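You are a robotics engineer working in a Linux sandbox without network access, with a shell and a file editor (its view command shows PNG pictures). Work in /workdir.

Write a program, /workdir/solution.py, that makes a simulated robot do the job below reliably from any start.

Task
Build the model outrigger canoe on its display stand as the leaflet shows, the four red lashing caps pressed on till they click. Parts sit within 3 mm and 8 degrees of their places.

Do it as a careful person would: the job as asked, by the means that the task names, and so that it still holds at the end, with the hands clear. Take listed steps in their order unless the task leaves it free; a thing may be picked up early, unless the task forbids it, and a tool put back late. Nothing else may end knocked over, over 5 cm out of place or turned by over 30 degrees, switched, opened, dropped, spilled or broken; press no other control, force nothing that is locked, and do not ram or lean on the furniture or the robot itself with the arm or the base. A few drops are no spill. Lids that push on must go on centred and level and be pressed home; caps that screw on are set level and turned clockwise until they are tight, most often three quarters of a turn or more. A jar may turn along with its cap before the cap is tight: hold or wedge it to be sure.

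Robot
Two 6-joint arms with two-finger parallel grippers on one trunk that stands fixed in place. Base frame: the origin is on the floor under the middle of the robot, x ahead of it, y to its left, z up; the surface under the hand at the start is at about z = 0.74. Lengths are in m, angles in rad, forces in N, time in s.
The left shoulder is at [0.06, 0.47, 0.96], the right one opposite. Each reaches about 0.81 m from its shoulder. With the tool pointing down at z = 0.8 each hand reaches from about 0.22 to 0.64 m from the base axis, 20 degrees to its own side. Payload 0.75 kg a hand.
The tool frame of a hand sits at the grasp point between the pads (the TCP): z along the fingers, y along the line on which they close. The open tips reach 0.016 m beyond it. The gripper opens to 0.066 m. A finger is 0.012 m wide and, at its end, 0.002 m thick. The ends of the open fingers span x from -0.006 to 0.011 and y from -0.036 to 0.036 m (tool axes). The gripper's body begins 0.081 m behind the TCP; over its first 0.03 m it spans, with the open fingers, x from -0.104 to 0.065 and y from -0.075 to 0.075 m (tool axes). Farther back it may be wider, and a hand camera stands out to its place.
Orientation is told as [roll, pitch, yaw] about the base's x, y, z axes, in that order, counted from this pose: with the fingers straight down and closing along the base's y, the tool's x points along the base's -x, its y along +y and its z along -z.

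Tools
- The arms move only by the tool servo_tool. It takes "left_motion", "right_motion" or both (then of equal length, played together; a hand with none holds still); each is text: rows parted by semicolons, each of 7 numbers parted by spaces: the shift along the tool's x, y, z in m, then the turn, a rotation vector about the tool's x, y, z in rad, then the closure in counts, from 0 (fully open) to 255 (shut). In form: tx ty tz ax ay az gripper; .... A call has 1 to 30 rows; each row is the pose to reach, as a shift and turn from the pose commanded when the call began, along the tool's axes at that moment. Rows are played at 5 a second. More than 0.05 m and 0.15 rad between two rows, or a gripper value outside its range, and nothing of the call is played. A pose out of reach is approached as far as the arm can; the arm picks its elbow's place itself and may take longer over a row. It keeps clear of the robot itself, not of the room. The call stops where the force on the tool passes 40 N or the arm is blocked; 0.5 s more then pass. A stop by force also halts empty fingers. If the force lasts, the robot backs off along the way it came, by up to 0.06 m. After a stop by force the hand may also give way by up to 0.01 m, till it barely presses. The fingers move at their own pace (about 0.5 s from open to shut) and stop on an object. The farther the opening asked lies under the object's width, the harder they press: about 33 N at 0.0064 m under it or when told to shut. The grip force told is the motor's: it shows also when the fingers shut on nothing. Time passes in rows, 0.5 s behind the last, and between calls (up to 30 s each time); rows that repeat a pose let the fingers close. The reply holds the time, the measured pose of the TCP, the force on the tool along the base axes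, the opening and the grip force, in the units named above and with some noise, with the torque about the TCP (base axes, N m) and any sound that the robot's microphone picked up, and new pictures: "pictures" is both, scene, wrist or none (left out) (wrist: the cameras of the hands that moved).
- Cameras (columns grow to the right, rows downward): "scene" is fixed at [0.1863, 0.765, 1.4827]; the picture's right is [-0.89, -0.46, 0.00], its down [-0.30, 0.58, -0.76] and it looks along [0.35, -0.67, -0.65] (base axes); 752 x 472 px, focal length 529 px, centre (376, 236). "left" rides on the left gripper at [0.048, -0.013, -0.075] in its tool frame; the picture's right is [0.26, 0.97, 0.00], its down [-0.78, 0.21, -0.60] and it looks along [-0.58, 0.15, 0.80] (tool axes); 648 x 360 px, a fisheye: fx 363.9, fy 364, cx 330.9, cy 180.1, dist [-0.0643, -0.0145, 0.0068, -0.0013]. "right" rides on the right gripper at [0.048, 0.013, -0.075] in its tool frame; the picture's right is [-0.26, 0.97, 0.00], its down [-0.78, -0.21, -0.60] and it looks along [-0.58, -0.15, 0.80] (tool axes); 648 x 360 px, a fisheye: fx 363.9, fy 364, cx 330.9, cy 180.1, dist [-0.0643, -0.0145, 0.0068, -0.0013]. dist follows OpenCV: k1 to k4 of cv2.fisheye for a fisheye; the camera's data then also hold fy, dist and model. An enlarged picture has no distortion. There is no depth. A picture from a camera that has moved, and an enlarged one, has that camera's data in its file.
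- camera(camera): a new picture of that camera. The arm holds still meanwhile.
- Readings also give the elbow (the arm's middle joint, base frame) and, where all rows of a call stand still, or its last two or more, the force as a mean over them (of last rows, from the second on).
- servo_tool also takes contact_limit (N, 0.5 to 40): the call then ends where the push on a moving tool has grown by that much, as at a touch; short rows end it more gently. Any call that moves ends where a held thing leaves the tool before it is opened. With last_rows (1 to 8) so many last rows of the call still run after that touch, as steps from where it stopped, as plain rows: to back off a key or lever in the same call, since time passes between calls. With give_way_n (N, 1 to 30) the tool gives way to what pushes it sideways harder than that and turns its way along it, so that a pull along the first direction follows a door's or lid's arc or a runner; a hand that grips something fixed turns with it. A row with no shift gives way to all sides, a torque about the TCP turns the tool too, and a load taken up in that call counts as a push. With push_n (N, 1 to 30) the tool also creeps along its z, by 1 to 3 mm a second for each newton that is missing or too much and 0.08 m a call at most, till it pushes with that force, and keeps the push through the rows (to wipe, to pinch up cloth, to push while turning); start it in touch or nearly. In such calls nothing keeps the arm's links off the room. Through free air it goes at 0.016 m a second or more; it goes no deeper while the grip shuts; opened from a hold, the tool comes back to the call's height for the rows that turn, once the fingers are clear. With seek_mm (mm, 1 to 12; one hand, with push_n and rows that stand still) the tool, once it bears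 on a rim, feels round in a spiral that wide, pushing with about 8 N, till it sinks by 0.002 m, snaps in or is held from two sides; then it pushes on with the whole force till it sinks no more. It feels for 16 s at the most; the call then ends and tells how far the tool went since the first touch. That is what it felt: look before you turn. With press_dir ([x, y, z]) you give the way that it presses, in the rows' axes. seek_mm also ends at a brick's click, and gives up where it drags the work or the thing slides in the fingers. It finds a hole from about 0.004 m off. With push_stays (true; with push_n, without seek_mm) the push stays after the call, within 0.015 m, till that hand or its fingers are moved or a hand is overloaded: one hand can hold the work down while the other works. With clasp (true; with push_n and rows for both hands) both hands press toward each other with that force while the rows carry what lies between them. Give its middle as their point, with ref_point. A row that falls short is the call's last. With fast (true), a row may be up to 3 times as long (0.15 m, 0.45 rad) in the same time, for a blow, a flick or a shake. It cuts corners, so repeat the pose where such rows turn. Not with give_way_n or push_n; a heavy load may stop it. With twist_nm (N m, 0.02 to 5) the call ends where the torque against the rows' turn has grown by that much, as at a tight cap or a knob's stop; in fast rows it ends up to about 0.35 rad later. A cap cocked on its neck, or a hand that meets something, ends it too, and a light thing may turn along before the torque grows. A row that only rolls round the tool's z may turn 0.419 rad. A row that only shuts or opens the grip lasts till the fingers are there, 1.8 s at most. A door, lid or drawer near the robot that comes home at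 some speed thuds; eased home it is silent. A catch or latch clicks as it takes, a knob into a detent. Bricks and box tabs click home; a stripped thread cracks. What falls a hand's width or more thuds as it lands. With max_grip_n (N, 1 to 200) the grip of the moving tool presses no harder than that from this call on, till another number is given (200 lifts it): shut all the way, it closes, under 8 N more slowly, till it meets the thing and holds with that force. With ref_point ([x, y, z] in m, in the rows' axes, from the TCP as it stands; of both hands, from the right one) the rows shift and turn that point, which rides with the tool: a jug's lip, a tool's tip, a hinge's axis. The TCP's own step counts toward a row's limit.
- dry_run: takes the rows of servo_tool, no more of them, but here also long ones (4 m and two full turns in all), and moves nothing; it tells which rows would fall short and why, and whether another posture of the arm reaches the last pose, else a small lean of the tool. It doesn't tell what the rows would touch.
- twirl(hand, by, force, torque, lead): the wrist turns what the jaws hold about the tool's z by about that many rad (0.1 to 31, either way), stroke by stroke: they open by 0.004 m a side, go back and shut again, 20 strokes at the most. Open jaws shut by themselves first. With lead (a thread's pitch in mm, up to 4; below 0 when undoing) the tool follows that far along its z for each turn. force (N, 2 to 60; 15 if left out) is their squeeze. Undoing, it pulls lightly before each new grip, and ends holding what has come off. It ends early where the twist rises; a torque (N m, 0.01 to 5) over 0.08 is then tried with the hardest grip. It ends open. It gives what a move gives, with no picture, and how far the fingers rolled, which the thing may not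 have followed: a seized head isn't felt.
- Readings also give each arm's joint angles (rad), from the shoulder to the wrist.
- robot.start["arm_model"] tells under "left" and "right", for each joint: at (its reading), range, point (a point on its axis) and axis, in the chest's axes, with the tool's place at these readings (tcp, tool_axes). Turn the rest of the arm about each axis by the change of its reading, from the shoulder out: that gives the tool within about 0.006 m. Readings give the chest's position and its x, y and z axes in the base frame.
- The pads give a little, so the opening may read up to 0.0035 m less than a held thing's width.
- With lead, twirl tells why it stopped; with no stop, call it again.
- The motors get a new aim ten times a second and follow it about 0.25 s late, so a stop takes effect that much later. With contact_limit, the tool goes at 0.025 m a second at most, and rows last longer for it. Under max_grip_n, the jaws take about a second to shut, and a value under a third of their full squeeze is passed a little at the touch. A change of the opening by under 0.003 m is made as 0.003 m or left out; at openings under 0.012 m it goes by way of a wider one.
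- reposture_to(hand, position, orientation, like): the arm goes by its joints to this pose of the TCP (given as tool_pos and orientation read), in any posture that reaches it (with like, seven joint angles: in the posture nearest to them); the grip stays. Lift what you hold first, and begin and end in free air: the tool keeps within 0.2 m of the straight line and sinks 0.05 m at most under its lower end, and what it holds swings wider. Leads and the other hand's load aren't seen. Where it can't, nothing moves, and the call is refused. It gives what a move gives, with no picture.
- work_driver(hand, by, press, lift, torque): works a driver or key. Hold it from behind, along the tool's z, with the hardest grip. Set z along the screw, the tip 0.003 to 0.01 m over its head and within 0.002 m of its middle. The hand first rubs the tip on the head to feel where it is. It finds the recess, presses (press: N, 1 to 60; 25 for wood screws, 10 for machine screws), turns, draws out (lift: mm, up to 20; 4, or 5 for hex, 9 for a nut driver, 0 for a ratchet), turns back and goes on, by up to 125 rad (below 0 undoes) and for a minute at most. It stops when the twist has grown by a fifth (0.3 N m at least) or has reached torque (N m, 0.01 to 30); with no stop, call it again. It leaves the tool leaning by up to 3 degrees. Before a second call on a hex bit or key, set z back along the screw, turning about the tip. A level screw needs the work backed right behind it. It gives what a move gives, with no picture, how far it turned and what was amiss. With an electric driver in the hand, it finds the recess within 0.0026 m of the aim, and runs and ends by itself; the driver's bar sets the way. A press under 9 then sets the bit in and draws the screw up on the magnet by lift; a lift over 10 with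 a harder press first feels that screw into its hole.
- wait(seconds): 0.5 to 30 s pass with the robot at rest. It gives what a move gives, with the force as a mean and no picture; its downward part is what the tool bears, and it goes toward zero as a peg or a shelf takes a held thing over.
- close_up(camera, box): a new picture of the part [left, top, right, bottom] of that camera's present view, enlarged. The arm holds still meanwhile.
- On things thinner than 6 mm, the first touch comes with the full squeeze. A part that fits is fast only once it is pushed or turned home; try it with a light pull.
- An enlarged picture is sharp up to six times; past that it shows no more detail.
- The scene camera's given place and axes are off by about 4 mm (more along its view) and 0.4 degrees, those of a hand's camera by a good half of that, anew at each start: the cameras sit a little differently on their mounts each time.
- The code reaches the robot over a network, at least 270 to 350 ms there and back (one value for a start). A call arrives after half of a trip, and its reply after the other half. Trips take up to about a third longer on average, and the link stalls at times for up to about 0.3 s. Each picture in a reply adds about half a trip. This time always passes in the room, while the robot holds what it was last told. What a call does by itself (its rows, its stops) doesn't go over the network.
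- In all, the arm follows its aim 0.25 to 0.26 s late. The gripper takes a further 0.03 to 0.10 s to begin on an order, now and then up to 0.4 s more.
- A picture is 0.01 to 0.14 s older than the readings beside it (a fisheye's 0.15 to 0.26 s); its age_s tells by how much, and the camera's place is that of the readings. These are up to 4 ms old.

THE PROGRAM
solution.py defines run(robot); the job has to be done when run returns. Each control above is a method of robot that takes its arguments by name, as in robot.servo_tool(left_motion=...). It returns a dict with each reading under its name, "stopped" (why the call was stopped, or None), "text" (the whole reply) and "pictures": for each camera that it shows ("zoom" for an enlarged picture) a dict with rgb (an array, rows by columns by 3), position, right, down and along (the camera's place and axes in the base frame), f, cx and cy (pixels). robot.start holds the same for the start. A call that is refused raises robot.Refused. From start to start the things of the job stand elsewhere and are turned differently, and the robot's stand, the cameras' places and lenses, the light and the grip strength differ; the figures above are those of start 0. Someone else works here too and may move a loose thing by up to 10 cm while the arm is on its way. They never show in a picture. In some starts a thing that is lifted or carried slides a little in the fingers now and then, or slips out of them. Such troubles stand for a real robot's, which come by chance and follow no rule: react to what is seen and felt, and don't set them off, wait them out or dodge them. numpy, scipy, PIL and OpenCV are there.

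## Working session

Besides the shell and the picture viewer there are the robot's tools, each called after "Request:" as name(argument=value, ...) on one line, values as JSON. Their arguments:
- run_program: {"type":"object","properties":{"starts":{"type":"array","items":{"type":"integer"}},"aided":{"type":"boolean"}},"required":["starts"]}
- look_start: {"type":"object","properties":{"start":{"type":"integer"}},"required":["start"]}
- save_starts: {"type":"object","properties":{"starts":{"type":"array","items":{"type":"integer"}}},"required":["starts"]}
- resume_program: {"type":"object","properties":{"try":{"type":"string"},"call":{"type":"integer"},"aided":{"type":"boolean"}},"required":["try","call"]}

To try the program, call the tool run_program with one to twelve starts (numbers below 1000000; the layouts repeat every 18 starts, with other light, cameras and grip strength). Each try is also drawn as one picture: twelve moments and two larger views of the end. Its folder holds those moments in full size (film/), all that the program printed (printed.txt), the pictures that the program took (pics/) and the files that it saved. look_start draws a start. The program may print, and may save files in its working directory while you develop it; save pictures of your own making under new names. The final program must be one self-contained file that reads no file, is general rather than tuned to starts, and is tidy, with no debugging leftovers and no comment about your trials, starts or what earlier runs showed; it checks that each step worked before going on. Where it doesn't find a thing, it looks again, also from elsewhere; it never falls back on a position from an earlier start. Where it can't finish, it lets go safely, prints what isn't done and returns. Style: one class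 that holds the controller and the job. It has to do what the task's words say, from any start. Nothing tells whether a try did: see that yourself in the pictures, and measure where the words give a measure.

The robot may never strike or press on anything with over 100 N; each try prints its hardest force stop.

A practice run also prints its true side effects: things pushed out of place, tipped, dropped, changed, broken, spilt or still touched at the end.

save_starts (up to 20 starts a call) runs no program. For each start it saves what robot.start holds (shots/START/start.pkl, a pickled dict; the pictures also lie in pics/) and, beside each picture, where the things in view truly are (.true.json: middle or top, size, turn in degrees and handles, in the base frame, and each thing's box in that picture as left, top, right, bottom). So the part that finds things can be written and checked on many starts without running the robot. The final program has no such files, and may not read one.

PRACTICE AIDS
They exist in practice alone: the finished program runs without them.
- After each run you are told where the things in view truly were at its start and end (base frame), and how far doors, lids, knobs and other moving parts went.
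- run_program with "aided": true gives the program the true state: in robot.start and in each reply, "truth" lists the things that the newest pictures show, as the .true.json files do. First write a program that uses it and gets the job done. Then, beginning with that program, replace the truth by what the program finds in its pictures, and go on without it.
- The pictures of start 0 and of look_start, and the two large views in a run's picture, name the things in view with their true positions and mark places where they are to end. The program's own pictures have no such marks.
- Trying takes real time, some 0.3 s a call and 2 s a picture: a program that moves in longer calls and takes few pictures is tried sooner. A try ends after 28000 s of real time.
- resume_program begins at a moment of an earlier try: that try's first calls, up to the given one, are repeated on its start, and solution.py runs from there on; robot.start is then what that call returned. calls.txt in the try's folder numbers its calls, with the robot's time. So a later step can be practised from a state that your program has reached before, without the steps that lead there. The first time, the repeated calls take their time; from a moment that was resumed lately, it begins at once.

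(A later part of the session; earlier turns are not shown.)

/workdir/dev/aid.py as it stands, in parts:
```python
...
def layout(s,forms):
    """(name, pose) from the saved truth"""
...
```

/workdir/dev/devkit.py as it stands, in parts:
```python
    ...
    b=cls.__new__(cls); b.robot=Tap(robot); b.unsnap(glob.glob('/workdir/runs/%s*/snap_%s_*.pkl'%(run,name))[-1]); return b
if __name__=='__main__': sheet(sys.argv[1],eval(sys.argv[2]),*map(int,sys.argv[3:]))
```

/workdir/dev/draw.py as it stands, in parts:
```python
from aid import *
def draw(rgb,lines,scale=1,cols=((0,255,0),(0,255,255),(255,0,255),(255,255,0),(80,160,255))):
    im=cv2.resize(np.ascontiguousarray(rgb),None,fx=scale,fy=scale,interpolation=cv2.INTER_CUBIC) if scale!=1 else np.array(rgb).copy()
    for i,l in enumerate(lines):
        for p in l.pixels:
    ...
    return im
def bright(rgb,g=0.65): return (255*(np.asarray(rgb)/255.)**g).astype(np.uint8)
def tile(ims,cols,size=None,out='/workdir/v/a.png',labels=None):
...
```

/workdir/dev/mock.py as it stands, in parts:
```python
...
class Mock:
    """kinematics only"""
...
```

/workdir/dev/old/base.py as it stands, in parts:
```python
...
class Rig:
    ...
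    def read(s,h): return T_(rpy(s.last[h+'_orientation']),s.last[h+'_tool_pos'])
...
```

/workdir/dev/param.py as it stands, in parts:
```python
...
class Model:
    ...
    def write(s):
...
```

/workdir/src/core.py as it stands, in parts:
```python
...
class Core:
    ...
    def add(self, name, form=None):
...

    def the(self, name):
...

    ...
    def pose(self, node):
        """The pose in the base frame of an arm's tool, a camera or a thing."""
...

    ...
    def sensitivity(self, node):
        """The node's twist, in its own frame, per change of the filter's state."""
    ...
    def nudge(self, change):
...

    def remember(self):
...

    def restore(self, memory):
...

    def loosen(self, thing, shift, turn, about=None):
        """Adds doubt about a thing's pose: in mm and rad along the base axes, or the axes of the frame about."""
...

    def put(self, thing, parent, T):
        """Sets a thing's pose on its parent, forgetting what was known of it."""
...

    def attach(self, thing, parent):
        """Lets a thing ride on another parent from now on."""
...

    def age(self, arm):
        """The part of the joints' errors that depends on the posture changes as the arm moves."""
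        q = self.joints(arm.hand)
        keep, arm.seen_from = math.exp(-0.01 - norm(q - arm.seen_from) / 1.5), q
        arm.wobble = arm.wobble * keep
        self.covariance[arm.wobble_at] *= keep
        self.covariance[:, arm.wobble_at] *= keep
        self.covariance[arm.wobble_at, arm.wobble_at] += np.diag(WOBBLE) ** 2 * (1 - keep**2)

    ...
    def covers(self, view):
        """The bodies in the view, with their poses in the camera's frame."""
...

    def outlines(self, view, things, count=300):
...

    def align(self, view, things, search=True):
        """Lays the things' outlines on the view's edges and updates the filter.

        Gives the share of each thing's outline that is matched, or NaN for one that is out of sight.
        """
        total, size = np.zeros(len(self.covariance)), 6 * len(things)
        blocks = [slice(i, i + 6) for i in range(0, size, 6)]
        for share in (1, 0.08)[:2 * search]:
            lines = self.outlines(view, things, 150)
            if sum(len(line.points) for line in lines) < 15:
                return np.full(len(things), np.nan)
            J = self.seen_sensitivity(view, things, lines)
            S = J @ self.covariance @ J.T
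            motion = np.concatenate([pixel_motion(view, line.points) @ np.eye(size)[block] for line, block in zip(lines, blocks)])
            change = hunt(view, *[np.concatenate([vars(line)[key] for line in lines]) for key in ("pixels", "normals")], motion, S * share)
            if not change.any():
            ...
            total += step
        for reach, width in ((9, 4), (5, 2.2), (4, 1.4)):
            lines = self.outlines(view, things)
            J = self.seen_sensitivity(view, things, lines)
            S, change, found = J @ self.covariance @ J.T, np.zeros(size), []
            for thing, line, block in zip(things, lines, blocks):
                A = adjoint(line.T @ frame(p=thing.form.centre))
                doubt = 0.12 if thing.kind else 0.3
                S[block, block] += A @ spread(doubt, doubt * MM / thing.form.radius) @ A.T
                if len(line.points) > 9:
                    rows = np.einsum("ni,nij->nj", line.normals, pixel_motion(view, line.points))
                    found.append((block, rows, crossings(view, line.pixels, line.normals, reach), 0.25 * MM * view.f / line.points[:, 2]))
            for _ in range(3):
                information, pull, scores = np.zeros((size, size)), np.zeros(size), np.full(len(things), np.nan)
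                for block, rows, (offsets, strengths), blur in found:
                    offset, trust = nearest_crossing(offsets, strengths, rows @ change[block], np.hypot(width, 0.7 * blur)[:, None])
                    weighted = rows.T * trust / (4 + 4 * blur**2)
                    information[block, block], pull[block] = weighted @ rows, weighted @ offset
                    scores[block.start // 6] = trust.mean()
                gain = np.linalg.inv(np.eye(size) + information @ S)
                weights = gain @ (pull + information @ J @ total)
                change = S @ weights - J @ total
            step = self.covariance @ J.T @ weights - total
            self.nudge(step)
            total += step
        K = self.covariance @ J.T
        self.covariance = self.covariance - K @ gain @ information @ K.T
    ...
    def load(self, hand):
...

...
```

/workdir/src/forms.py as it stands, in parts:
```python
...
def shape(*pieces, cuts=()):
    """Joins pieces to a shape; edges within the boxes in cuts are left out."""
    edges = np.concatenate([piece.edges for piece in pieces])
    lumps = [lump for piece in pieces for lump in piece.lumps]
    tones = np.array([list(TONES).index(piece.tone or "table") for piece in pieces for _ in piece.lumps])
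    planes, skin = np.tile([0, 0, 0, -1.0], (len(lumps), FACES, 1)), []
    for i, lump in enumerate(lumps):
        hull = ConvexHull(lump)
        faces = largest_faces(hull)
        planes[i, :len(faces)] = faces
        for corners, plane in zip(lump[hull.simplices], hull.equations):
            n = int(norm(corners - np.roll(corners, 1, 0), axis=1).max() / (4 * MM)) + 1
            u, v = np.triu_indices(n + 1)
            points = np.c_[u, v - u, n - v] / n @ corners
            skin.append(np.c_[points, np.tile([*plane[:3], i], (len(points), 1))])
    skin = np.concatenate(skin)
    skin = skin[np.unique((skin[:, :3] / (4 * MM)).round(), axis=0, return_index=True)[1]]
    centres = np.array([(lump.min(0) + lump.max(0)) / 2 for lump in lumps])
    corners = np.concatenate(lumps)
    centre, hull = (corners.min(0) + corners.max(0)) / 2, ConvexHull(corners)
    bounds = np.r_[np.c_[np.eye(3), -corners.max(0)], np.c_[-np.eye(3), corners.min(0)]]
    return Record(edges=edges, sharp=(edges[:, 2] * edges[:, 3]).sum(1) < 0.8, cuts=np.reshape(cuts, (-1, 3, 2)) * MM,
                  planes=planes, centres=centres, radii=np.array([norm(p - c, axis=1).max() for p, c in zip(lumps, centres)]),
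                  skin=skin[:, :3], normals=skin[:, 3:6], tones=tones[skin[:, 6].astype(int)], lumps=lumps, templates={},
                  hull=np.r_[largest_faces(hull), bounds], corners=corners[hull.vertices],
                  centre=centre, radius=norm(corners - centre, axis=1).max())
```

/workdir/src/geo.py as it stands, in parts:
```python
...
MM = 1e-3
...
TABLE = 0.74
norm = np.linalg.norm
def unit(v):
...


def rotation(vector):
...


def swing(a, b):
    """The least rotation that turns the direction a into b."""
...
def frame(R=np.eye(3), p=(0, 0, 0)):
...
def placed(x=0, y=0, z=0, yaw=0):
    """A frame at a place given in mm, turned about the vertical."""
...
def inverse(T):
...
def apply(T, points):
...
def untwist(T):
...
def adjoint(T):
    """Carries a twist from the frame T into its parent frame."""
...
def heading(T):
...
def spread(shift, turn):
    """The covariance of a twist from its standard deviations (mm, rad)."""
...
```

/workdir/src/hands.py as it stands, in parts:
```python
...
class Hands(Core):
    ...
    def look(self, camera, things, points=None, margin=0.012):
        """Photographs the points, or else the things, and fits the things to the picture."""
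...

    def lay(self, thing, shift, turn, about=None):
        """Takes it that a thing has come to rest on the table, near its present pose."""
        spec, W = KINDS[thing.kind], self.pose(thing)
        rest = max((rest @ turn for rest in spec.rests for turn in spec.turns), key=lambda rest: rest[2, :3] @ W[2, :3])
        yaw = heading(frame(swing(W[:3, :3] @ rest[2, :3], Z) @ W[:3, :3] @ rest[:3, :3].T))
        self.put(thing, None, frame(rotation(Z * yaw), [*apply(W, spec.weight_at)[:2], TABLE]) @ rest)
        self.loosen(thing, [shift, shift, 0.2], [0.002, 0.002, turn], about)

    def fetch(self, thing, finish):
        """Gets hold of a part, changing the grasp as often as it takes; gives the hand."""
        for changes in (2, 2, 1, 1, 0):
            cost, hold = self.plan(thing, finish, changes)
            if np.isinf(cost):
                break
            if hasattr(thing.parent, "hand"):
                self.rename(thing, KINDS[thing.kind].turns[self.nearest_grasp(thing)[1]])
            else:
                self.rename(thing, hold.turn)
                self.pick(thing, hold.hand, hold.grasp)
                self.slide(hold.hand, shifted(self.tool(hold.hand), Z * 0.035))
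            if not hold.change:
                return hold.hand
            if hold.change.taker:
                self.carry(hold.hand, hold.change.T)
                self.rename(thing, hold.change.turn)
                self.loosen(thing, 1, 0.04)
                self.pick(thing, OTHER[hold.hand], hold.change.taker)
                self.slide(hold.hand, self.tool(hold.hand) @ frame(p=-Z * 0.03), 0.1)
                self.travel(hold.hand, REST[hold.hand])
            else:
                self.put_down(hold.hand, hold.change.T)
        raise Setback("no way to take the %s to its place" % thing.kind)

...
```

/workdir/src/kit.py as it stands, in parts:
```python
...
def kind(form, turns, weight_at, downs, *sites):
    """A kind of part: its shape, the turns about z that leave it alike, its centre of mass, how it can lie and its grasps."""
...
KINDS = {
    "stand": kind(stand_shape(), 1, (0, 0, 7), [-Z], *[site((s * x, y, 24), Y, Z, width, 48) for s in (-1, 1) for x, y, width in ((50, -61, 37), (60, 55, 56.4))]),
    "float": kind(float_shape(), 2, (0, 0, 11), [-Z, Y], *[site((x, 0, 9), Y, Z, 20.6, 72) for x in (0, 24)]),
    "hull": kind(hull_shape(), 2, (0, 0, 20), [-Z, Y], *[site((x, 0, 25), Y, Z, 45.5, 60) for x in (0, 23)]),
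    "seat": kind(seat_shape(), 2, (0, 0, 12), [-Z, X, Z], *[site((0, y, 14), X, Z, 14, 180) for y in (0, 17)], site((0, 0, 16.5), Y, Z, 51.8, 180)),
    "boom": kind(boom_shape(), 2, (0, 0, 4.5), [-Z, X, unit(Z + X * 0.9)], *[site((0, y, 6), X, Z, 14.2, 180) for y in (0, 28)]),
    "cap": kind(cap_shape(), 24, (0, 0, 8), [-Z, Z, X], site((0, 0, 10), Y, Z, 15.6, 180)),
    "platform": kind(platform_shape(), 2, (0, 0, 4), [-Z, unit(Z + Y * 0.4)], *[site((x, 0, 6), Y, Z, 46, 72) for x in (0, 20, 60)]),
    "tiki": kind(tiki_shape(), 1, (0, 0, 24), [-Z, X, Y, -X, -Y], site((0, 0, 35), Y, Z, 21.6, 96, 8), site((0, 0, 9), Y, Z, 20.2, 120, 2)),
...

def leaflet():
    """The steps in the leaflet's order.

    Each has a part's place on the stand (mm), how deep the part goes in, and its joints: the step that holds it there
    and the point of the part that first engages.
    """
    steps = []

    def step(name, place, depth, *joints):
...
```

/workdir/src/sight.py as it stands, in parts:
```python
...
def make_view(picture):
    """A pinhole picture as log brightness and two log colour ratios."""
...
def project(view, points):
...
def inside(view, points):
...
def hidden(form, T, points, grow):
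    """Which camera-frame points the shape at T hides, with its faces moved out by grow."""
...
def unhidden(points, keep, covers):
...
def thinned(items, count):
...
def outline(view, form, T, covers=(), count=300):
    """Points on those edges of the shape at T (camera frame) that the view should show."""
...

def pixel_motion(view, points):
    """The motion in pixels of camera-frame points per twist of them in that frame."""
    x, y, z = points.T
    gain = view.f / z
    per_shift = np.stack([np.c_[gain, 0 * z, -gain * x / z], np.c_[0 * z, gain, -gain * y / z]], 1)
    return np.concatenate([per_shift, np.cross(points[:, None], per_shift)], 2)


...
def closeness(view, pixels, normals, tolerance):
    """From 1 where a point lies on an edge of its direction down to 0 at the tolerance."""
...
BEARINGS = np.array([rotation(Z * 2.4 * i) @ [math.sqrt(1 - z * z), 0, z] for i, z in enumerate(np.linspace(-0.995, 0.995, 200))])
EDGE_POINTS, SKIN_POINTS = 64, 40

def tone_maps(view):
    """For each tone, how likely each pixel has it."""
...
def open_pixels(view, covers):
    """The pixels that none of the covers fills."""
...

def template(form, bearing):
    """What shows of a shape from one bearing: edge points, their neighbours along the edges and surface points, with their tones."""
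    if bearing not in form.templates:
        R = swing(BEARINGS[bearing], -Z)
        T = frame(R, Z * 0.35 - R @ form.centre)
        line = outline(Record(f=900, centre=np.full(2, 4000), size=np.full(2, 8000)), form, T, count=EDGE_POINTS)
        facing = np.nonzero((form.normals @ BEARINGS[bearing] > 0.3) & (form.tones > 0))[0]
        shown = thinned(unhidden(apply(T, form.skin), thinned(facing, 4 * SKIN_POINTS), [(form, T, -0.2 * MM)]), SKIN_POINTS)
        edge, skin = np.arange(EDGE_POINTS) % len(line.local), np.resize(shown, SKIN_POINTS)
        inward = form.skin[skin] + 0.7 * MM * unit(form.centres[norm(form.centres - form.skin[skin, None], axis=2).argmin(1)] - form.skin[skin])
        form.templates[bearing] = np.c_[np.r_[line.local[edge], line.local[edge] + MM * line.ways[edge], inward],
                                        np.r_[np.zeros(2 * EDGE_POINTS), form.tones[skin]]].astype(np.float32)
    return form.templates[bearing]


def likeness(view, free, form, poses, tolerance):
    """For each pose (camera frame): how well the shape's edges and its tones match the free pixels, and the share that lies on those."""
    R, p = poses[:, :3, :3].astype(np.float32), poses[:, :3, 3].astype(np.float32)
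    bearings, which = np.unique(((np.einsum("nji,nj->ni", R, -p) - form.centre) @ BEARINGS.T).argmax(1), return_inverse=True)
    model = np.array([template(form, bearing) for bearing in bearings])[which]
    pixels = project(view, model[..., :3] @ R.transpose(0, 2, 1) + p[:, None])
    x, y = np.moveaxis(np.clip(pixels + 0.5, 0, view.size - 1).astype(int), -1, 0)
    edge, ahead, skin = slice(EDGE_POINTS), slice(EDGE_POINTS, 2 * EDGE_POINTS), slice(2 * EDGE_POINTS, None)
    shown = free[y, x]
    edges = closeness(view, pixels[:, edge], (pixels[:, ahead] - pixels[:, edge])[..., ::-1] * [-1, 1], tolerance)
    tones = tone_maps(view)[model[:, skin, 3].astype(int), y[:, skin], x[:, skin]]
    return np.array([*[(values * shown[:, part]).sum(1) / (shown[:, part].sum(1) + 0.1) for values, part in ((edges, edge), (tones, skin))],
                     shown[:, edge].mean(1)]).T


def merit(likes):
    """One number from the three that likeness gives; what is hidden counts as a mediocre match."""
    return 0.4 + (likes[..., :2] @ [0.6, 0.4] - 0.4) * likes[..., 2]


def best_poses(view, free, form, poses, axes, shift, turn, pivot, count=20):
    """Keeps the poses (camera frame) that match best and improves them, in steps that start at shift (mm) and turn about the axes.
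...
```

View /workdir/v/a.png

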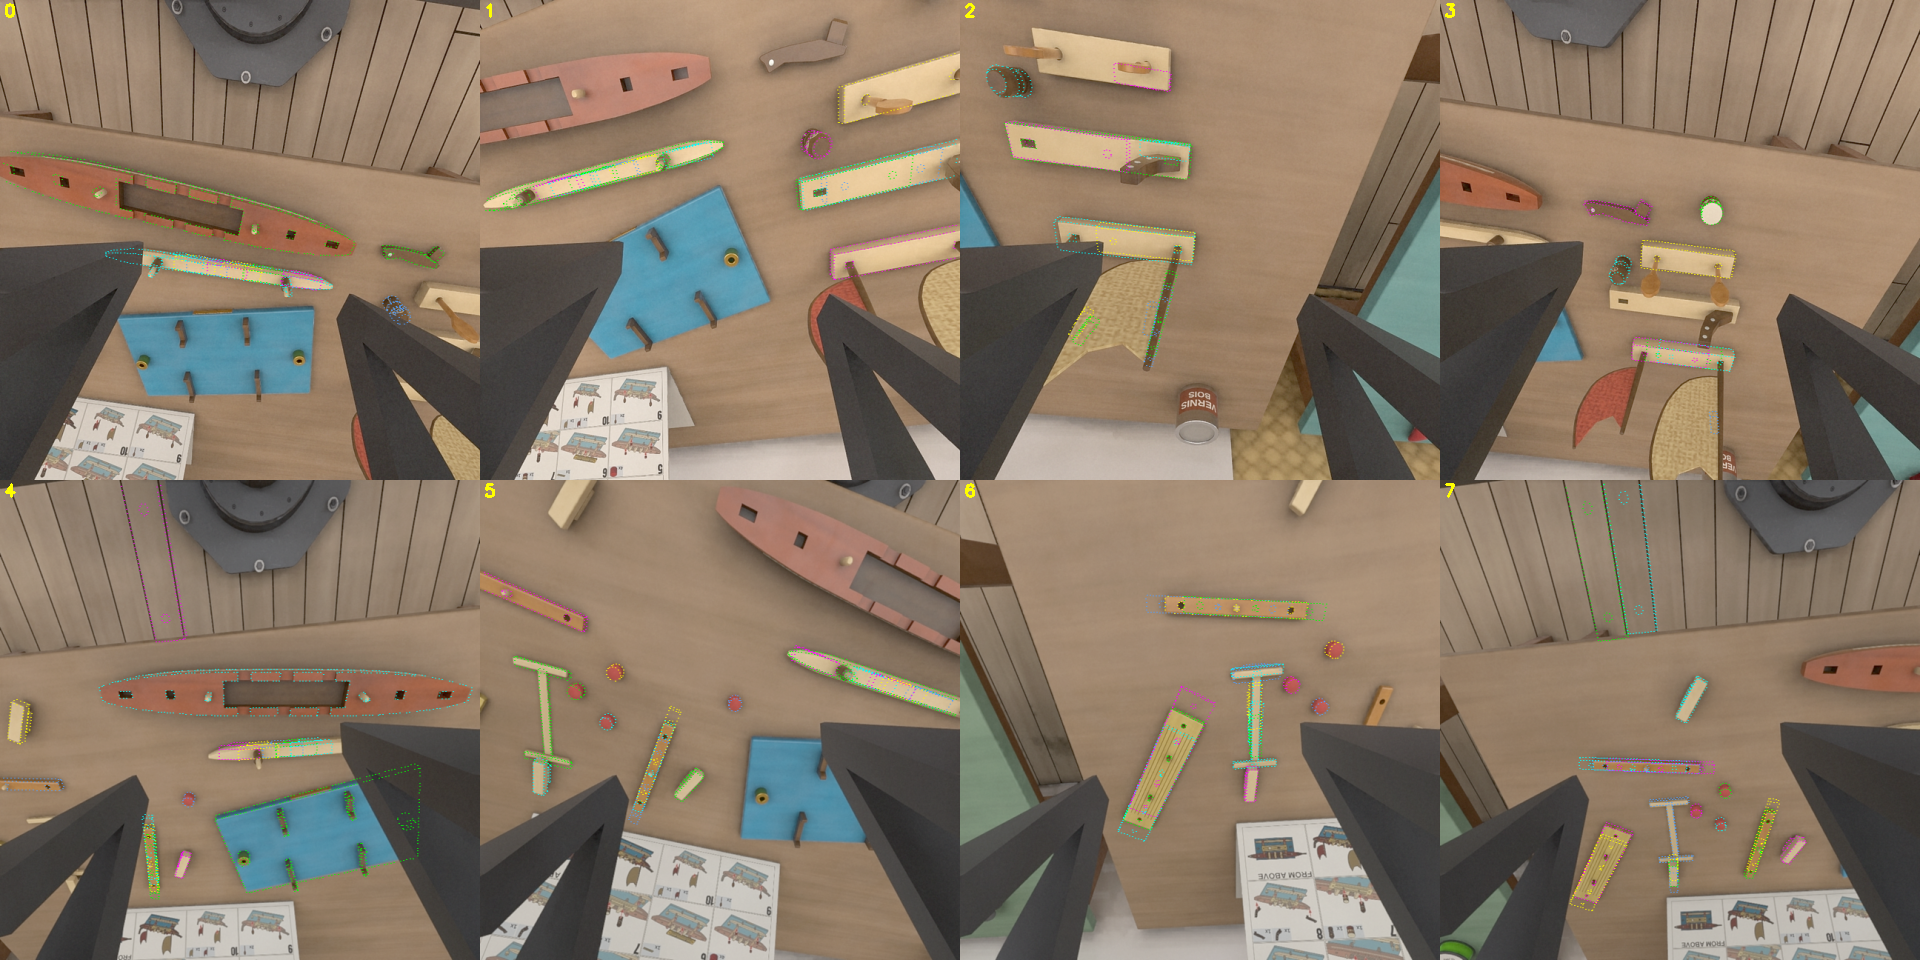

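```bash
cd /workdir/src; python - <<'E'
s=open('forms.py').read()
s=s.replace('''    return Record(edges=edges, sharp''','''    tones = tones[skin[:, 6].astype(int)]
    return Record(edges=edges, sharp''')
s=s.replace('''tones=tones[skin[:, 6].astype(int)], lumps=lumps, templates={},''','''lumps=lumps, templates={},
                  tones=tones, tone=np.bincount(tones, (tones > 0) * (0.1 + (skin[:, 5] > 0.3))).argmax(),''')
open('forms.py','w').write(s)
s=open('sight.py').read()
s=s.replace('EDGE_POINTS, SKIN_POINTS = 64, 40','EDGE, AHEAD, SKIN, AROUND = slice(0, 64), slice(64, 128), slice(128, 168), slice(168, 192)')
a=s.index('def template'); b=s.index('def merit')
s=s[:a]+'''def template(form, bearing):
    """What shows of a shape from one bearing, as points with a tone: on its edges, just ahead on these, on its skin and around it."""
    if bearing not in form.templates:
        R = swing(BEARINGS[bearing], -Z)
        T = frame(R, Z * 0.35 - R @ form.centre)
        line = outline(Record(f=900, centre=np.full(2, 4000), size=np.full(2, 8000)), form, T, count=150)
        facing = np.nonzero((form.normals @ BEARINGS[bearing] > 0.3) & (form.tones > 0))[0]
        shown = unhidden(apply(T, form.skin), thinned(facing, 160), [(form, T, -0.2 * MM)])
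        inward = unit(form.centres[norm(form.centres - form.skin[shown, None], axis=2).argmin(1)] - form.skin[shown])
        around = np.concatenate([line.points + side * 4 * MM * np.c_[line.normals, 0 * line.share] for side in (-1, 1)])
        around = apply(inverse(T), around[~hidden(form, T, 2 * around, 2 * MM)])
        parts = (line.local, 0), (line.local + MM * line.ways, 0), (form.skin[shown] + 0.7 * MM * inward, form.tones[shown]), (around, form.tone)
        form.templates[bearing] = np.concatenate([
            np.resize(thinned(np.c_[points, tone + 0 * points[:, 0]], part.stop - part.start), (part.stop - part.start, 4))
            for (points, tone), part in zip(parts, (EDGE, AHEAD, SKIN, AROUND))], dtype=np.float32)
    return form.templates[bearing]


def likeness(view, free, form, poses, tolerance):
    """For each pose (camera frame): how well the shape's edges and its tones match the free pixels, and the share that lies on those."""
    R, p = poses[:, :3, :3].astype(np.float32), poses[:, :3, 3].astype(np.float32)
    bearings, which = np.unique(((np.einsum("nji,nj->ni", R, -p) - form.centre) @ BEARINGS.T).argmax(1), return_inverse=True)
    model = np.array([template(form, bearing) for bearing in bearings])[which]
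    pixels = project(view, model[..., :3] @ R.transpose(0, 2, 1) + p[:, None])
    x, y = np.moveaxis(np.clip(pixels + 0.5, 0, view.size - 1).astype(int), -1, 0)
    shown, values = free[y, x], tone_maps(view)[model[..., 3].astype(int), y, x]
    values[:, EDGE] = closeness(view, pixels[:, EDGE], (pixels[:, AHEAD] - pixels[:, EDGE])[..., ::-1] * [-1, 1], tolerance)
    edges, skin, around = [(values * shown)[:, part].sum(1) / (shown[:, part].sum(1) + 0.1) for part in (EDGE, SKIN, AROUND)]
    return np.c_[edges, skin - 0.6 * around, shown[:, EDGE].mean(1)]


'''+s[b:]
open('sight.py','w').write(s)
s=open('core.py').read()
s=s.replace('def align(self, view, things, search=True):','def align(self, view, things):').replace('(1, 0.08)[:2 * search]','(1, 0.08)')
s=s.replace('''                S[block, block] += A @ spread(doubt, doubt * MM / thing.form.radius) @ A.T
''','''                depth = np.r_[apply(line.T, thing.form.centre), 0, 0, 0] * doubt * MM / thing.form.radius
                S[block, block] += A @ spread(doubt, doubt * MM / thing.form.radius) @ A.T + np.outer(depth, depth)
''')
s=s.replace('''    def age(self, arm):''','''    def assume(self, thing, W, shift, turn, host=None):
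        """Takes it that a thing is at W, within these mm and rad along the base axes, unless that is at odds with what is known."""
        T = self.pose(thing)
        about = frame(p=self.middle(thing))
        back = inverse(about)
        J = adjoint(back @ T) @ self.sensitivity(thing) - adjoint(back @ self.pose(host)) @ self.sensitivity(host)
        miss, K = untwist(back @ W @ inverse(T) @ about), self.covariance @ J.T
        weights = np.linalg.inv(J @ K + spread(shift, turn))
        if miss @ weights @ miss > 25:
            return False
        self.nudge(K @ weights @ miss)
        self.covariance = self.covariance - K @ weights @ K.T
        return True

    def age(self, arm):''')
open('core.py','w').write(s)
s=open('hands.py').read()
a=s.index('    def lay('); b=s.index('    def fetch(')
s=s[:a]+'''    def resting(self, thing):
        """The pose at rest on the table that is nearest to a thing's own."""
        spec, W = KINDS[thing.kind], self.pose(thing)
        rest = max((rest @ turn for rest in spec.rests for turn in spec.turns), key=lambda rest: rest[2, :3] @ W[2, :3])
        yaw = heading(frame(swing(W[:3, :3] @ rest[2, :3], Z) @ W[:3, :3] @ rest[:3, :3].T))
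        return frame(rotation(Z * yaw), [*apply(W, spec.weight_at)[:2], TABLE]) @ rest

    def lay(self, thing, shift, turn, about=None):
        """Takes it that a thing has come to rest on the table, near its present pose."""
        self.put(thing, None, self.resting(thing))
        self.loosen(thing, [shift, shift, 0.2], [0.002, 0.002, turn], about)

'''+s[b:]
open('hands.py','w').write(s)
s=open('kit.py').read()
s=s.replace('''def leaflet():''','''# The parts that come in racks: the rack, how far from its middle the slots are, how high the part's origin is and how it leans.
SLOTS = {"large_sail": ("sail_rack", 66, 4, 0.05), "small_sail": ("sail_rack", 66, 4, 0.05), "paddle": ("paddle_rack", 40.3, 4, 0),
         "stern": ("post_rack", 75, 19.3, 0.035), "prow": ("post_rack", 75, 19.3, -0.06)}
# The order in which things are looked for: large ones first, so that they can't be taken for small ones.
KIT = ("stand", "hull", "float", "post_rack", "sail_rack", "paddle_rack", "large_sail", "small_sail", "stern", "paddle", "paddle", "platform",
       "boom", "boom", "rail", "prow", "drum", "tiki", "seat", "seat", "seat", "cap", "cap", "cap", "cap")


def leaflet():''')
open('kit.py','w').write(s)
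E
cat > seek.py <<'E'
from hands import *

WORK_AREA = np.array([[0.21, -0.66], [0.76, 0.66]])


class Seek(Hands):
    # -------------------------------------------------------------- finding things

    def overview(self, hand):
        """A wide picture of what the hand's camera sees in front of the fingers; it also tells the table's colour."""
        camera = self.arms[hand].camera
        view = self.photograph(camera, apply(self.pose(camera), unit(np.array([0, -0.25, 1]))), 0.57)
        pixels = np.argwhere(self.free_pixels(view)[::8, ::8])[:, ::-1] * 8
        spots = self.rays_to(view, pixels, TABLE)[:, :2]
        x, y = pixels[((spots > WORK_AREA[0] + 0.1) & (spots < WORK_AREA[1] - 0.08)).all(1)].T
        if len(x) > 100:
            camera.table = view.table = np.median(view.image[y, x], 0)
        return view

    def free_pixels(self, view, ignored=()):
        return open_pixels(view, [(form, T, grow) for thing, form, T, grow in self.covers(view) if not any(thing is t for t in ignored)])

    def rays_to(self, view, pixels, heights):
        """Where the rays through these pixels come down to these heights."""
        eye = self.pose(view.camera)
        rays = np.c_[(pixels - view.centre) / view.f, np.ones(len(pixels))] @ eye[:3, :3].T
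        return eye[:3, 3] + rays * ((heights - eye[2, 3]) / np.minimum(rays[:, 2], -1e-3))[:, None]

    def on_table(self, view, name, rests, count=6000):
        """The poses (camera frame) on the table, lying in one of these ways, in which the view may show a part, and their likeness."""
        form, free, back = KINDS[name].form, self.free_pixels(view), inverse(self.pose(view.camera))
        pixels = np.argwhere((tone_maps(view)[form.tone] > 0.8) & free)[:, ::-1]
        spots = self.rays_to(view, pixels, TABLE)[:, :2]
        pixels = pixels[((spots > WORK_AREA[0]) & (spots < WORK_AREA[1])).all(1)]
        if len(pixels) < 30:
            return []
        turning = len(KINDS[name].turns) <= 2 or len(rests) > 1
        poses = np.array(rests)[self.random.integers(len(rests), size=count)]
        poses[:, :3] = Rotation.from_rotvec(self.random.uniform(0, 2 * np.pi * turning, (count, 1)) * Z).as_matrix() @ poses[:, :3]
        points = np.einsum("nij,nj->ni", poses[:, :3, :3], self.random.choice(form.skin[form.tones == form.tone], count)) + poses[:, :3, 3]
        poses[:, :3, 3] += self.rays_to(view, self.random.choice(pixels, count), TABLE + points[:, 2]) - points
        step = 0.22 * form.radius / MM + 2
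        poses, _ = best_poses(view, free, form, back @ poses, back[:3, :3], [step, step, 0], [0, 0, 0.35 * turning], form.centre)
        return list(zip(*best_poses(view, free, form, poses, back[:3, :3], [3, 3, 5], [0.05, 0.05, 0.03], form.centre, 12)))

    def in_rack(self, view, name):
        """The same for a part that stands in its rack."""
        rack, apart, height, lean = SLOTS[name]
        if not self.the(rack).found:
            return []
        form, back = KINDS[name].form, inverse(self.pose(view.camera))
        free = self.free_pixels(view, [thing for thing in self.things if thing.kind.endswith("rack")])
        poses = np.array([back @ self.pose(self.the(rack)) @ placed(x, 0, height) @ turn @ frame(rotation(Y * lean))
                          for x in (-apart, apart) for turn in KINDS[rack].turns[:2 // len(KINDS[name].turns)]])
        return list(zip(*best_poses(view, free, form, poses, back[:3, :3], 2.5, 0.05, 0 * Z)))

    def confirm(self, view, thing, T, racked):
        """Checks in an enlarged picture that the thing is at T (camera frame), and enters it there if so."""
        memory, camera = self.remember(), view.camera
        self.put(thing, camera, T)
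        middle = self.middle(thing)
        self.loosen(thing, [1, 1, 6], [0.05, 0.05, 0.03], frame(swing(Z, unit(middle - self.pose(camera)[:3, 3])), middle))
        score = self.look(camera, [thing], margin=0.008)[0]
        self.attach(thing, None)
        if racked:
            rack, apart, height, _ = SLOTS[thing.kind]
            slots = [self.pose(self.the(rack)) @ placed(x, 0, height) for x in (-apart, apart)]
            slot = min((slot[:3, 3] for slot in slots), key=lambda slot: norm(slot - thing.T[:3, 3]))
            fits = self.assume(thing, frame(thing.T[:3, :3], slot), 1.5, 1, self.the(rack))
        else:
            fits = self.assume(thing, self.resting(thing), [99, 99, 0.4], [0.004, 0.004, 9])
        self.note("confirm", thing.kind, round(score, 2), fits, (self.middle(thing) * 1e3).round())
        if not (score > 0.55 and (fits or thing.kind == "platform")):
            self.restore(memory)
        return thing.found

    def scan(self, hand, fallen=False):
        """Looks for all the things whose place isn't known, from where the hand is."""
        view = self.overview(hand)
        back = inverse(self.pose(view.camera))
        known = [thing for thing in self.things if thing.found and thing.parent is None and inside(view, apply(back, self.middle(thing)))]
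        if known:
            memory, scores = self.remember(), self.align(view, known[:6])
            self.note("known", scores)
            if np.isnan(scores).all() or np.nanmean(scores) < 0.5:
                self.restore(memory)
        for name in dict.fromkeys(thing.kind for thing in self.things if not thing.found):
            spec, missing = KINDS[name], [thing for thing in self.things if thing.kind == name and not thing.found]
            options = [(T, like, True) for T, like in self.in_rack(view, name)] if name in SLOTS else []
            if fallen or name == "prow" or name not in SLOTS:
                options += [(T, like, False) for T, like in self.on_table(view, name, spec.rests if fallen or name == "prow" else spec.rests[:1])]
            tried = []
            for T, like, racked in sorted(options, key=lambda option: -merit(option[1])):
                middle = apply(T, spec.form.centre)
                if missing and merit(like) > 0.6 and like[2] > 0.7 and all(norm(middle - other) > 0.016 + 0.3 * spec.form.radius for other in tried):
                    tried.append(middle)
                    self.note("  try", name, like)
                    if self.confirm(view, missing[0], T, racked):
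                        missing.pop(0)
E
cd ../dev; cat > u8.py <<'E'
from mock import *
from draw import *
from seek import *
class Replay(Seek):
    quiet=False
    def note(s,*a):
        if not s.quiet: print(*a,end='\n' if a[0]!='  try' else ' ')
    def photograph(s,camera,points,margin=0):
        for arm in s.arms.values(): s.age(arm)
        v=make_view(s.pic)
        if margin<0.5:
            L=apply(inverse(s.pose(camera)),np.atleast_2d(points)); P=project(v,L); c=(P.min(0)+P.max(0))/2; k=min(2,324/(np.abs(P-c).max()+margin*v.f/L[:,2].min()))
            A=np.array([[k,0,324-k*c[0]],[0,k,324-k*c[1]]]); cc=A@np.r_[v.centre,1]+0.5
            v=make_view(dict(rgb=cv2.warpAffine(v.rgb,A,(648,648),flags=cv2.INTER_CUBIC,borderMode=cv2.BORDER_REPLICATE),f=v.f*k,cx=cc[0],cy=cc[1]))
        v.camera,v.table=camera,camera.table; s.view=v if margin>0.5 else s.view; return v
def start(k):
    st,log=pickle.load(open(f'/workdir/runs/034_start{k}/survey.pkl','rb')); m=Mock(k); m.start=st; return Replay(m),log
def report(b,k):
    tr=layout(k,lambda n:KINDS[n].form); out=[]
    for t in b.things:
        if not t.found: out.append(t.kind+' MISSING'); continue
        d=min([(apply(W,t.form.centre)-b.middle(t))*1e3 for m,W in tr if m==t.kind] or [np.zeros(3)],key=norm); out.append('%s %d'%(t.kind[:6],norm(d)))
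    print(k,', '.join(out))
if __name__=='__main__':
  for k in map(int,sys.argv[1:]):
    b,log=start(k); ims=[]; b.quiet=len(sys.argv)>2; t0=time.time()
    for n in KIT: b.add(n)
    for i,e in enumerate(log):
        b.reading,b.pic=e['reading'],e['pic']; b.note('--- view',i); b.scan(e['hand'])
        ims.append(draw(bright(b.view.rgb),b.outlines(b.view,[t for t in b.things if t.found],400)))
    report(b,k); print(time.time()-t0); tile(ims,4,480)
E
python u8.py 0
```

```text
--- view 0
  try stand [0.529 0.951 1.   ] confirm stand 0.73 True [619.  37. 757.]
  try hull [0.866 0.803 0.984] confirm hull 0.76 True [379. -19. 770.]
  try float [0.801 0.891 0.906] confirm float 0.76 False [455.  33. 773.]
  try paddle_rack [0.798 0.381 0.969] confirm paddle_rack 0.68 False [250. 164. 746.]
  try prow [0.793 0.843 1.   ] confirm prow 0.75 True [398. 272. 746.]
  try tiki [0.756 0.751 0.812] confirm tiki 0.66 True [474. 279. 764.]
  try seat [0.825 0.894 1.   ] confirm seat 0.73 True [454.  89. 751.]
  try seat [0.794 0.845 1.   ] confirm seat 0.7 True [453.  57. 751.]
  try seat [0.79  0.844 1.   ] confirm seat 0.71 True [453.  32. 751.]
--- view 1
known [0.711 0.796 0.714 0.755 0.628 0.648]
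  try post_rack [0.815 0.887 0.797] confirm post_rack 0.7 True [526. 364. 749.]
  try sail_rack [0.886 0.773 0.828] confirm sail_rack 0.71 True [627. 391. 749.]
  try paddle_rack [0.822 0.841 0.781] confirm paddle_rack 0.66 True [452. 371. 750.]
  try paddle [0.669 0.957 1.   ] confirm paddle 0.73 True [452. 331. 799.]
--- view 2
known [0.757 0.767 0.803 0.711 0.739]
  try large_sail [0.803 0.741 0.875] confirm large_sail 0.75 True [633. 405. 872.]
  try stern [0.769 0.814 1.   ] confirm stern 0.77 True [529. 424. 790.]
  try paddle [0.661 0.959 1.   ] confirm paddle 0.66 True [455. 411. 798.]
--- view 3
known [0.425 0.731 0.776 0.801 0.776 0.81 ]
  try small_sail [0.878 0.747 1.   ] confirm small_sail 0.81 True [631. 288. 844.]
  try drum [0.882 0.755 1.   ] confirm drum 0.8 True [387. 390. 755.]
--- view 4
known [0.729 0.757   nan 0.616 0.622]
  try boom [0.814 0.964 1.   ] confirm boom 0.76 True [ 640. -250.  749.]
  try cap [0.831 0.946 1.   ] confirm cap 0.77 True [ 517. -163.  748.]
  try cap [0.797 0.951 1.   ] confirm cap 0.77 True [ 517. -162.  748.]
--- view 5
known [0.707 0.793 0.81  0.747 0.718 0.71 ]
  try boom [0.925 0.978 0.703] confirm boom 0.62 True [ 466. -421.  749.]
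  try rail [0.704 0.885 1.   ] confirm rail 0.68 True [ 596. -397.  742.]
  try cap [0.805 0.98  1.   ] confirm cap 0.75 True [ 517. -311.  748.]
  try cap [0.767 0.965 1.   ] confirm cap 0.76 True [ 550. -356.  748.]
--- view 6
known [0.774 0.844 0.72  0.732 0.71 ]
  try platform [0.947 0.976 1.   ] confirm platform 0.82 True [ 659. -538.  750.]
--- view 7
known [0.796 0.721 0.783 0.728   nan   nan]
0 stand 12, hull 10, float MISSING, post_r 19, sail_r 17, paddle 15, large_ 18, small_ 17, stern 15, paddle 14, paddle 16, platfo 8, boom 10, boom 7, rail 0, prow 13, drum 15, tiki 14, seat 330, seat 304, seat 283, cap 0, cap 0, cap 0, cap 0
18.565196990966797
```

```bash
cd /workdir/src; python - <<'E'
s=open('sight.py').read()
s=s.replace('''def pixel_motion(''','''def emphasis(normals):
    """Weights for edge points that let each direction count alike, so that the ends of a long thing matter as much as its sides."""
    weights = (normals @ np.linalg.inv(normals.T @ normals + (4 + 0.03 * len(normals)) * np.eye(2)) * normals).sum(1)
    return weights / weights.sum()


def pixel_motion(''')
s=s.replace('''form, T, count=150)
''','''form, T)
        edge = np.searchsorted(np.cumsum(emphasis(line.normals)), np.linspace(0.004, 0.996, EDGE.stop))
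''')
s=s.replace('''        parts = (line.local, 0), (line.local + MM * line.ways, 0), (form.skin[shown] + 0.7 * MM * inward, form.tones[shown]), (around, form.tone)
''','''        parts = ((line.local[edge], 0), (line.local[edge] + MM * line.ways[edge], 0),
                 (form.skin[shown] + 0.7 * MM * inward, form.tones[shown]), (around, form.tone))
''')
open('sight.py','w').write(s)
s=open('core.py').read()
s=s.replace('''spread(doubt, doubt * MM / thing.form.radius) @ A.T + np''','''spread(doubt, doubt * MM / thing.form.levers) @ A.T + np''')
s=s.replace('''found.append((block, rows, crossings''','''found.append((block, rows, emphasis(line.normals), crossings''').replace('for block, rows, (offsets','for block, rows, shares, (offsets').replace('= trust.mean()','= trust @ shares')
s=s.replace('''        if miss @ weights @ miss > 25:''','''        self.chi=miss @ weights @ miss
        if miss @ weights @ miss > 25:''')
open('core.py','w').write(s)
s=open('forms.py').read()
s=s.replace('''centre=centre, radius=norm(corners - centre, axis=1).max())''','''centre=centre, radius=norm(corners - centre, axis=1).max(), levers=norm(np.ptp(corners, axis=0) * (1 - np.eye(3)), axis=1) / 2)''')
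open('forms.py','w').write(s)
s=open('seek.py').read()
s=s.replace('''all(norm(middle - other) > 0.016 + 0.3 * spec.form.radius for other in tried)''','''all(norm(np.cross(middle, ray)) > 0.009 + 0.2 * spec.form.radius for ray in tried)''').replace('tried.append(middle)','tried.append(unit(middle))').replace('round(score, 2), fits,','round(score, 2), fits, round(self.chi),')
open('seek.py','w').write(s)
E
cd ../dev; for k in 0 5 13 15; do python u8.py $k | grep -v "^---\|^known" | sed 's/confirm [a-z_]* //; s/  try //; s/ *\[ *[0-9]*\. .*\]$//' | tr '\n' '|'; echo; done
```

```text
stand [0.587 0.942 0.984] 0.72 True 5|hull [0.8   0.816 0.984] 0.74 True 10|float [0.777 0.921 0.922] 0.74 True 19|prow [0.782 0.837 1.   ] 0.74 True 3|tiki [0.735 0.762 0.797] 0.68 True 1|seat [0.779 0.468 1.   ] 0.62 True 1|seat [0.771 0.461 1.   ] 0.57 True 9|post_rack [0.663 0.796 0.75 ] 0.56 False 253|sail_rack [0.823 0.789 0.828] 0.65 True 0|paddle_rack [0.663 0.867 1.   ] 0.6 False 500|paddle_rack [0.83  0.837 0.766] 0.62 True 0|paddle [0.606 0.963 1.   ] 0.67 True 0|seat [0.492 0.844 1.   ] 0.51 False 32|post_rack [0.784 0.799 1.   ] 0.75 True 1|large_sail [0.807 0.738 0.891] 0.74 True 1|stern [0.731 0.817 1.   ] 0.75 True 1|paddle [0.601 0.961 1.   ] 0.59 True 4|small_sail [0.851 0.751 1.   ] 0.8 True 2|drum [0.881 0.747 1.   ] 0.81 True 1|boom [0.802 0.965 1.   ] 0.74 True 1|seat [0.867 0.937 1.   ] 0.76 True 3|cap [0.795 0.956 1.   ] 0.77 True 20|boom [0.899 0.981 0.703] 0.6 True 1|rail [0.739 0.868 1.   ] 0.68 True 12|cap [0.754 0.98  1.   ] 0.75 True 7|cap [0.744 0.965 1.   ] 0.75 False 26|cap [0.7   0.972 1.   ] 0.76 True 7|platform [0.913 0.976 1.   ] 0.81 True 6|cap [0.819 0.98  1.   ] 0.79 True 23|0 stand 15, hull 12, float 14, post_r 21, sail_r 19, paddle 16, large_ 19, small_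 19, stern 17, paddle 16, paddle 17, platfo 11, boom 12, boom 10, rail 0, prow 15, drum 16, tiki 16, seat 399, seat 368, seat 13, cap 0, cap 0, cap 0, cap 0|19.917471647262573|
stand [0.655 0.928 0.969] 0.67 True 1|hull [0.786 0.849 1.   ] 0.75 True 9|float [0.848 0.934 0.828] 0.75 True 11|boom [0.863 0.969 1.   ] 0.76 True 3|tiki [0.62  0.75  0.859] 0.63 True 2|cap [0.761 0.963 1.   ] 0.74 True 19|paddle_rack [0.574 0.863 0.875] 0.6 False 96|seat [0.605 0.896 0.859] 0.41 True 3|post_rack [0.718 0.843 0.984] 0.74 True 2|sail_rack [0.814 0.719 1.   ] 0.76 True 2|paddle_rack [0.845 0.88  1.   ] 0.74 True 3|large_sail [0.817 0.731 1.   ] 0.77 True 1|stern [0.743 0.824 1.   ] 0.76 True 1|paddle [0.64  0.971 1.   ] 0.58 True 2|paddle [0.547 0.95  1.   ] 0.57 True 5|small_sail [0.863 0.724 0.969] 0.81 True 2|drum [0.883 0.814 1.   ] 0.78 True 2|boom [0.803 0.928 1.   ] 0.77 True 1|seat [0.863 0.965 1.   ] 0.78 False 40|seat [0.735 0.875 1.   ] 0.72 True 0|seat [0.68  0.848 0.766] 0.64 True 0|cap [0.797 0.956 1.   ] 0.8 True 13|cap [0.785 0.968 1.   ] 0.77 True 16|platform [0.803 0.967 0.859] 0.73 False 54|seat [0.901 0.961 1.   ] 0.8 True 19|cap [0.721 0.974 1.   ] 0.77 True 11|5 stand 4, hull 4, float 4, post_r 13, sail_r 7, paddle 3, large_ 3, small_ 10, stern 3, paddle 4, paddle 3, platfo 7, boom 5, boom 6, rail MISSING, prow MISSING, drum 4, tiki 3, seat 5, seat 7, seat 5, cap 0, cap 0, cap 0, cap 0|21.345624446868896|
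stand [0.609 0.875 1.   ] 0.71 True 2|hull [0.906 0.76  1.   ] 0.77 True 1|float [0.817 0.716 0.875] 0.78 True 2|post_rack [0.874 0.648 0.766] 0.66 True 1|tiki [0.752 0.839 0.719] 0.77 True 1|cap [0.951 0.983 1.   ] 0.82 True 2|sail_rack [0.8   0.764 0.797] 0.64 True 0|small_sail [0.753 0.722 0.844] 0.74 True 8|seat [0.512 0.927 1.   ] 0.37 True 2|seat [0.534 0.858 1.   ] 0.51 True 19|seat [0.49  0.837 0.891] 0.41 False 27|paddle_rack [0.855 0.619 0.844] 0.63 True 4|large_sail [0.736 0.822 0.938] 0.71 True 7|stern [0.827 0.82  1.   ] 0.76 True 1|paddle [0.708 0.952 1.   ] 0.62 True 1|paddle [0.599 0.91  1.   ] 0.7 True 0|prow [0.76  0.697 1.   ] 0.73 True 1|platform [0.648 0.874 0.844] 0.65 False 92|boom [0.803 0.981 1.   ] 0.78 True 3|boom [0.768 0.98  1.   ] 0.74 False 25|drum [0.879 0.722 1.   ] 0.76 True 2|seat [0.9  0.76 1.  ] 0.79 True 0|seat [0.653 0.748 1.   ] 0.7 True 2|boom [0.82  0.968 0.734] 0.74 True 9|rail [0.798 0.965 0.969] 0.66 False 33|seat [0.736 0.812 1.   ] 0.7 True 1|cap [0.77 0.97 1.  ] 0.78 True 24|rail [0.814 0.965 0.828] 0.73 False 30|cap [0.972 0.98  1.   ] 0.87 True 5|rail [0.826 0.933 0.969] 0.66 True 7|cap [0.95  0.981 1.   ] 0.86 True 12|13 stand 8, hull 5, float 6, post_r 11, sail_r 6, paddle 4, large_ 4, small_ 9, stern 4, paddle 4, paddle 4, platfo 7, boom 7, boom 7, rail 0, prow 2, drum 6, tiki 6, seat 7, seat 8, seat 9, cap 0, cap 0, cap 0, cap 0|19.517329454421997|
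stand [0.641 0.914 0.812] 0.73 True 1|hull [0.884 0.678 0.953] 0.76 True 1|float [0.866 0.934 0.906] 0.74 True 19|prow [0.833 0.813 0.938] 0.74 True 1|post_rack [0.881 0.878 0.75 ] 0.64 True 1|sail_rack [0.852 0.732 0.812] 0.64 True 1|paddle_rack [0.838 0.918 0.844] 0.64 True 3|paddle [0.505 0.927 1.   ] 0.58 False 28|large_sail [0.845 0.738 0.734] 0.76 True 0|stern [0.838 0.813 1.   ] 0.78 True 0|paddle [0.586 0.891 1.   ] 0.62 True 0|tiki [0.893 0.549 1.   ] 0.8 True 6|small_sail [0.838 0.839 1.   ] 0.79 True 4|paddle [0.616 0.921 1.   ] 0.67 True 0|boom [0.763 0.967 1.   ] 0.73 True 9|seat [0.797 0.911 1.   ] 0.75 False 37|seat [0.766 0.782 1.   ] 0.67 True 2|cap [0.768 0.964 1.   ] 0.79 False 26|cap [0.721 0.901 1.   ] 0.71 True 17|rail [0.718 0.962 1.   ] 0.65 False 55|seat [0.855 0.95  1.   ] 0.77 True 3|seat [0.507 0.76  1.   ] 0.51 True 1|cap [0.878 0.979 1.   ] 0.81 True 23|cap [0.659 0.976 1.   ] 0.68 True 9|platform [0.879 0.983 1.   ] 0.75 True 6|rail [0.816 0.968 0.953] 0.72 False 36|seat [0.531 0.776 1.   ] 0.48 True 12|seat [0.541 0.735 1.   ] 0.48 False 59|boom [0.85  0.956 1.   ] 0.74 True 11|rail [0.814 0.927 0.938] 0.68 True 11|seat [0.912 0.952 1.   ] 0.84 False 49|cap [0.935 0.981 1.   ] 0.86 True 9|15 stand 6, hull 4, float 5, post_r 14, sail_r 10, paddle 5, large_ 8, small_ 12, stern 6, paddle 5, paddle 5, platfo 6, boom 6, boom 6, rail 0, prow 7, drum MISSING, tiki 5, seat 4, seat 7, seat MISSING, cap 0, cap 0, cap 0, cap 0|22.229363918304443|
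```

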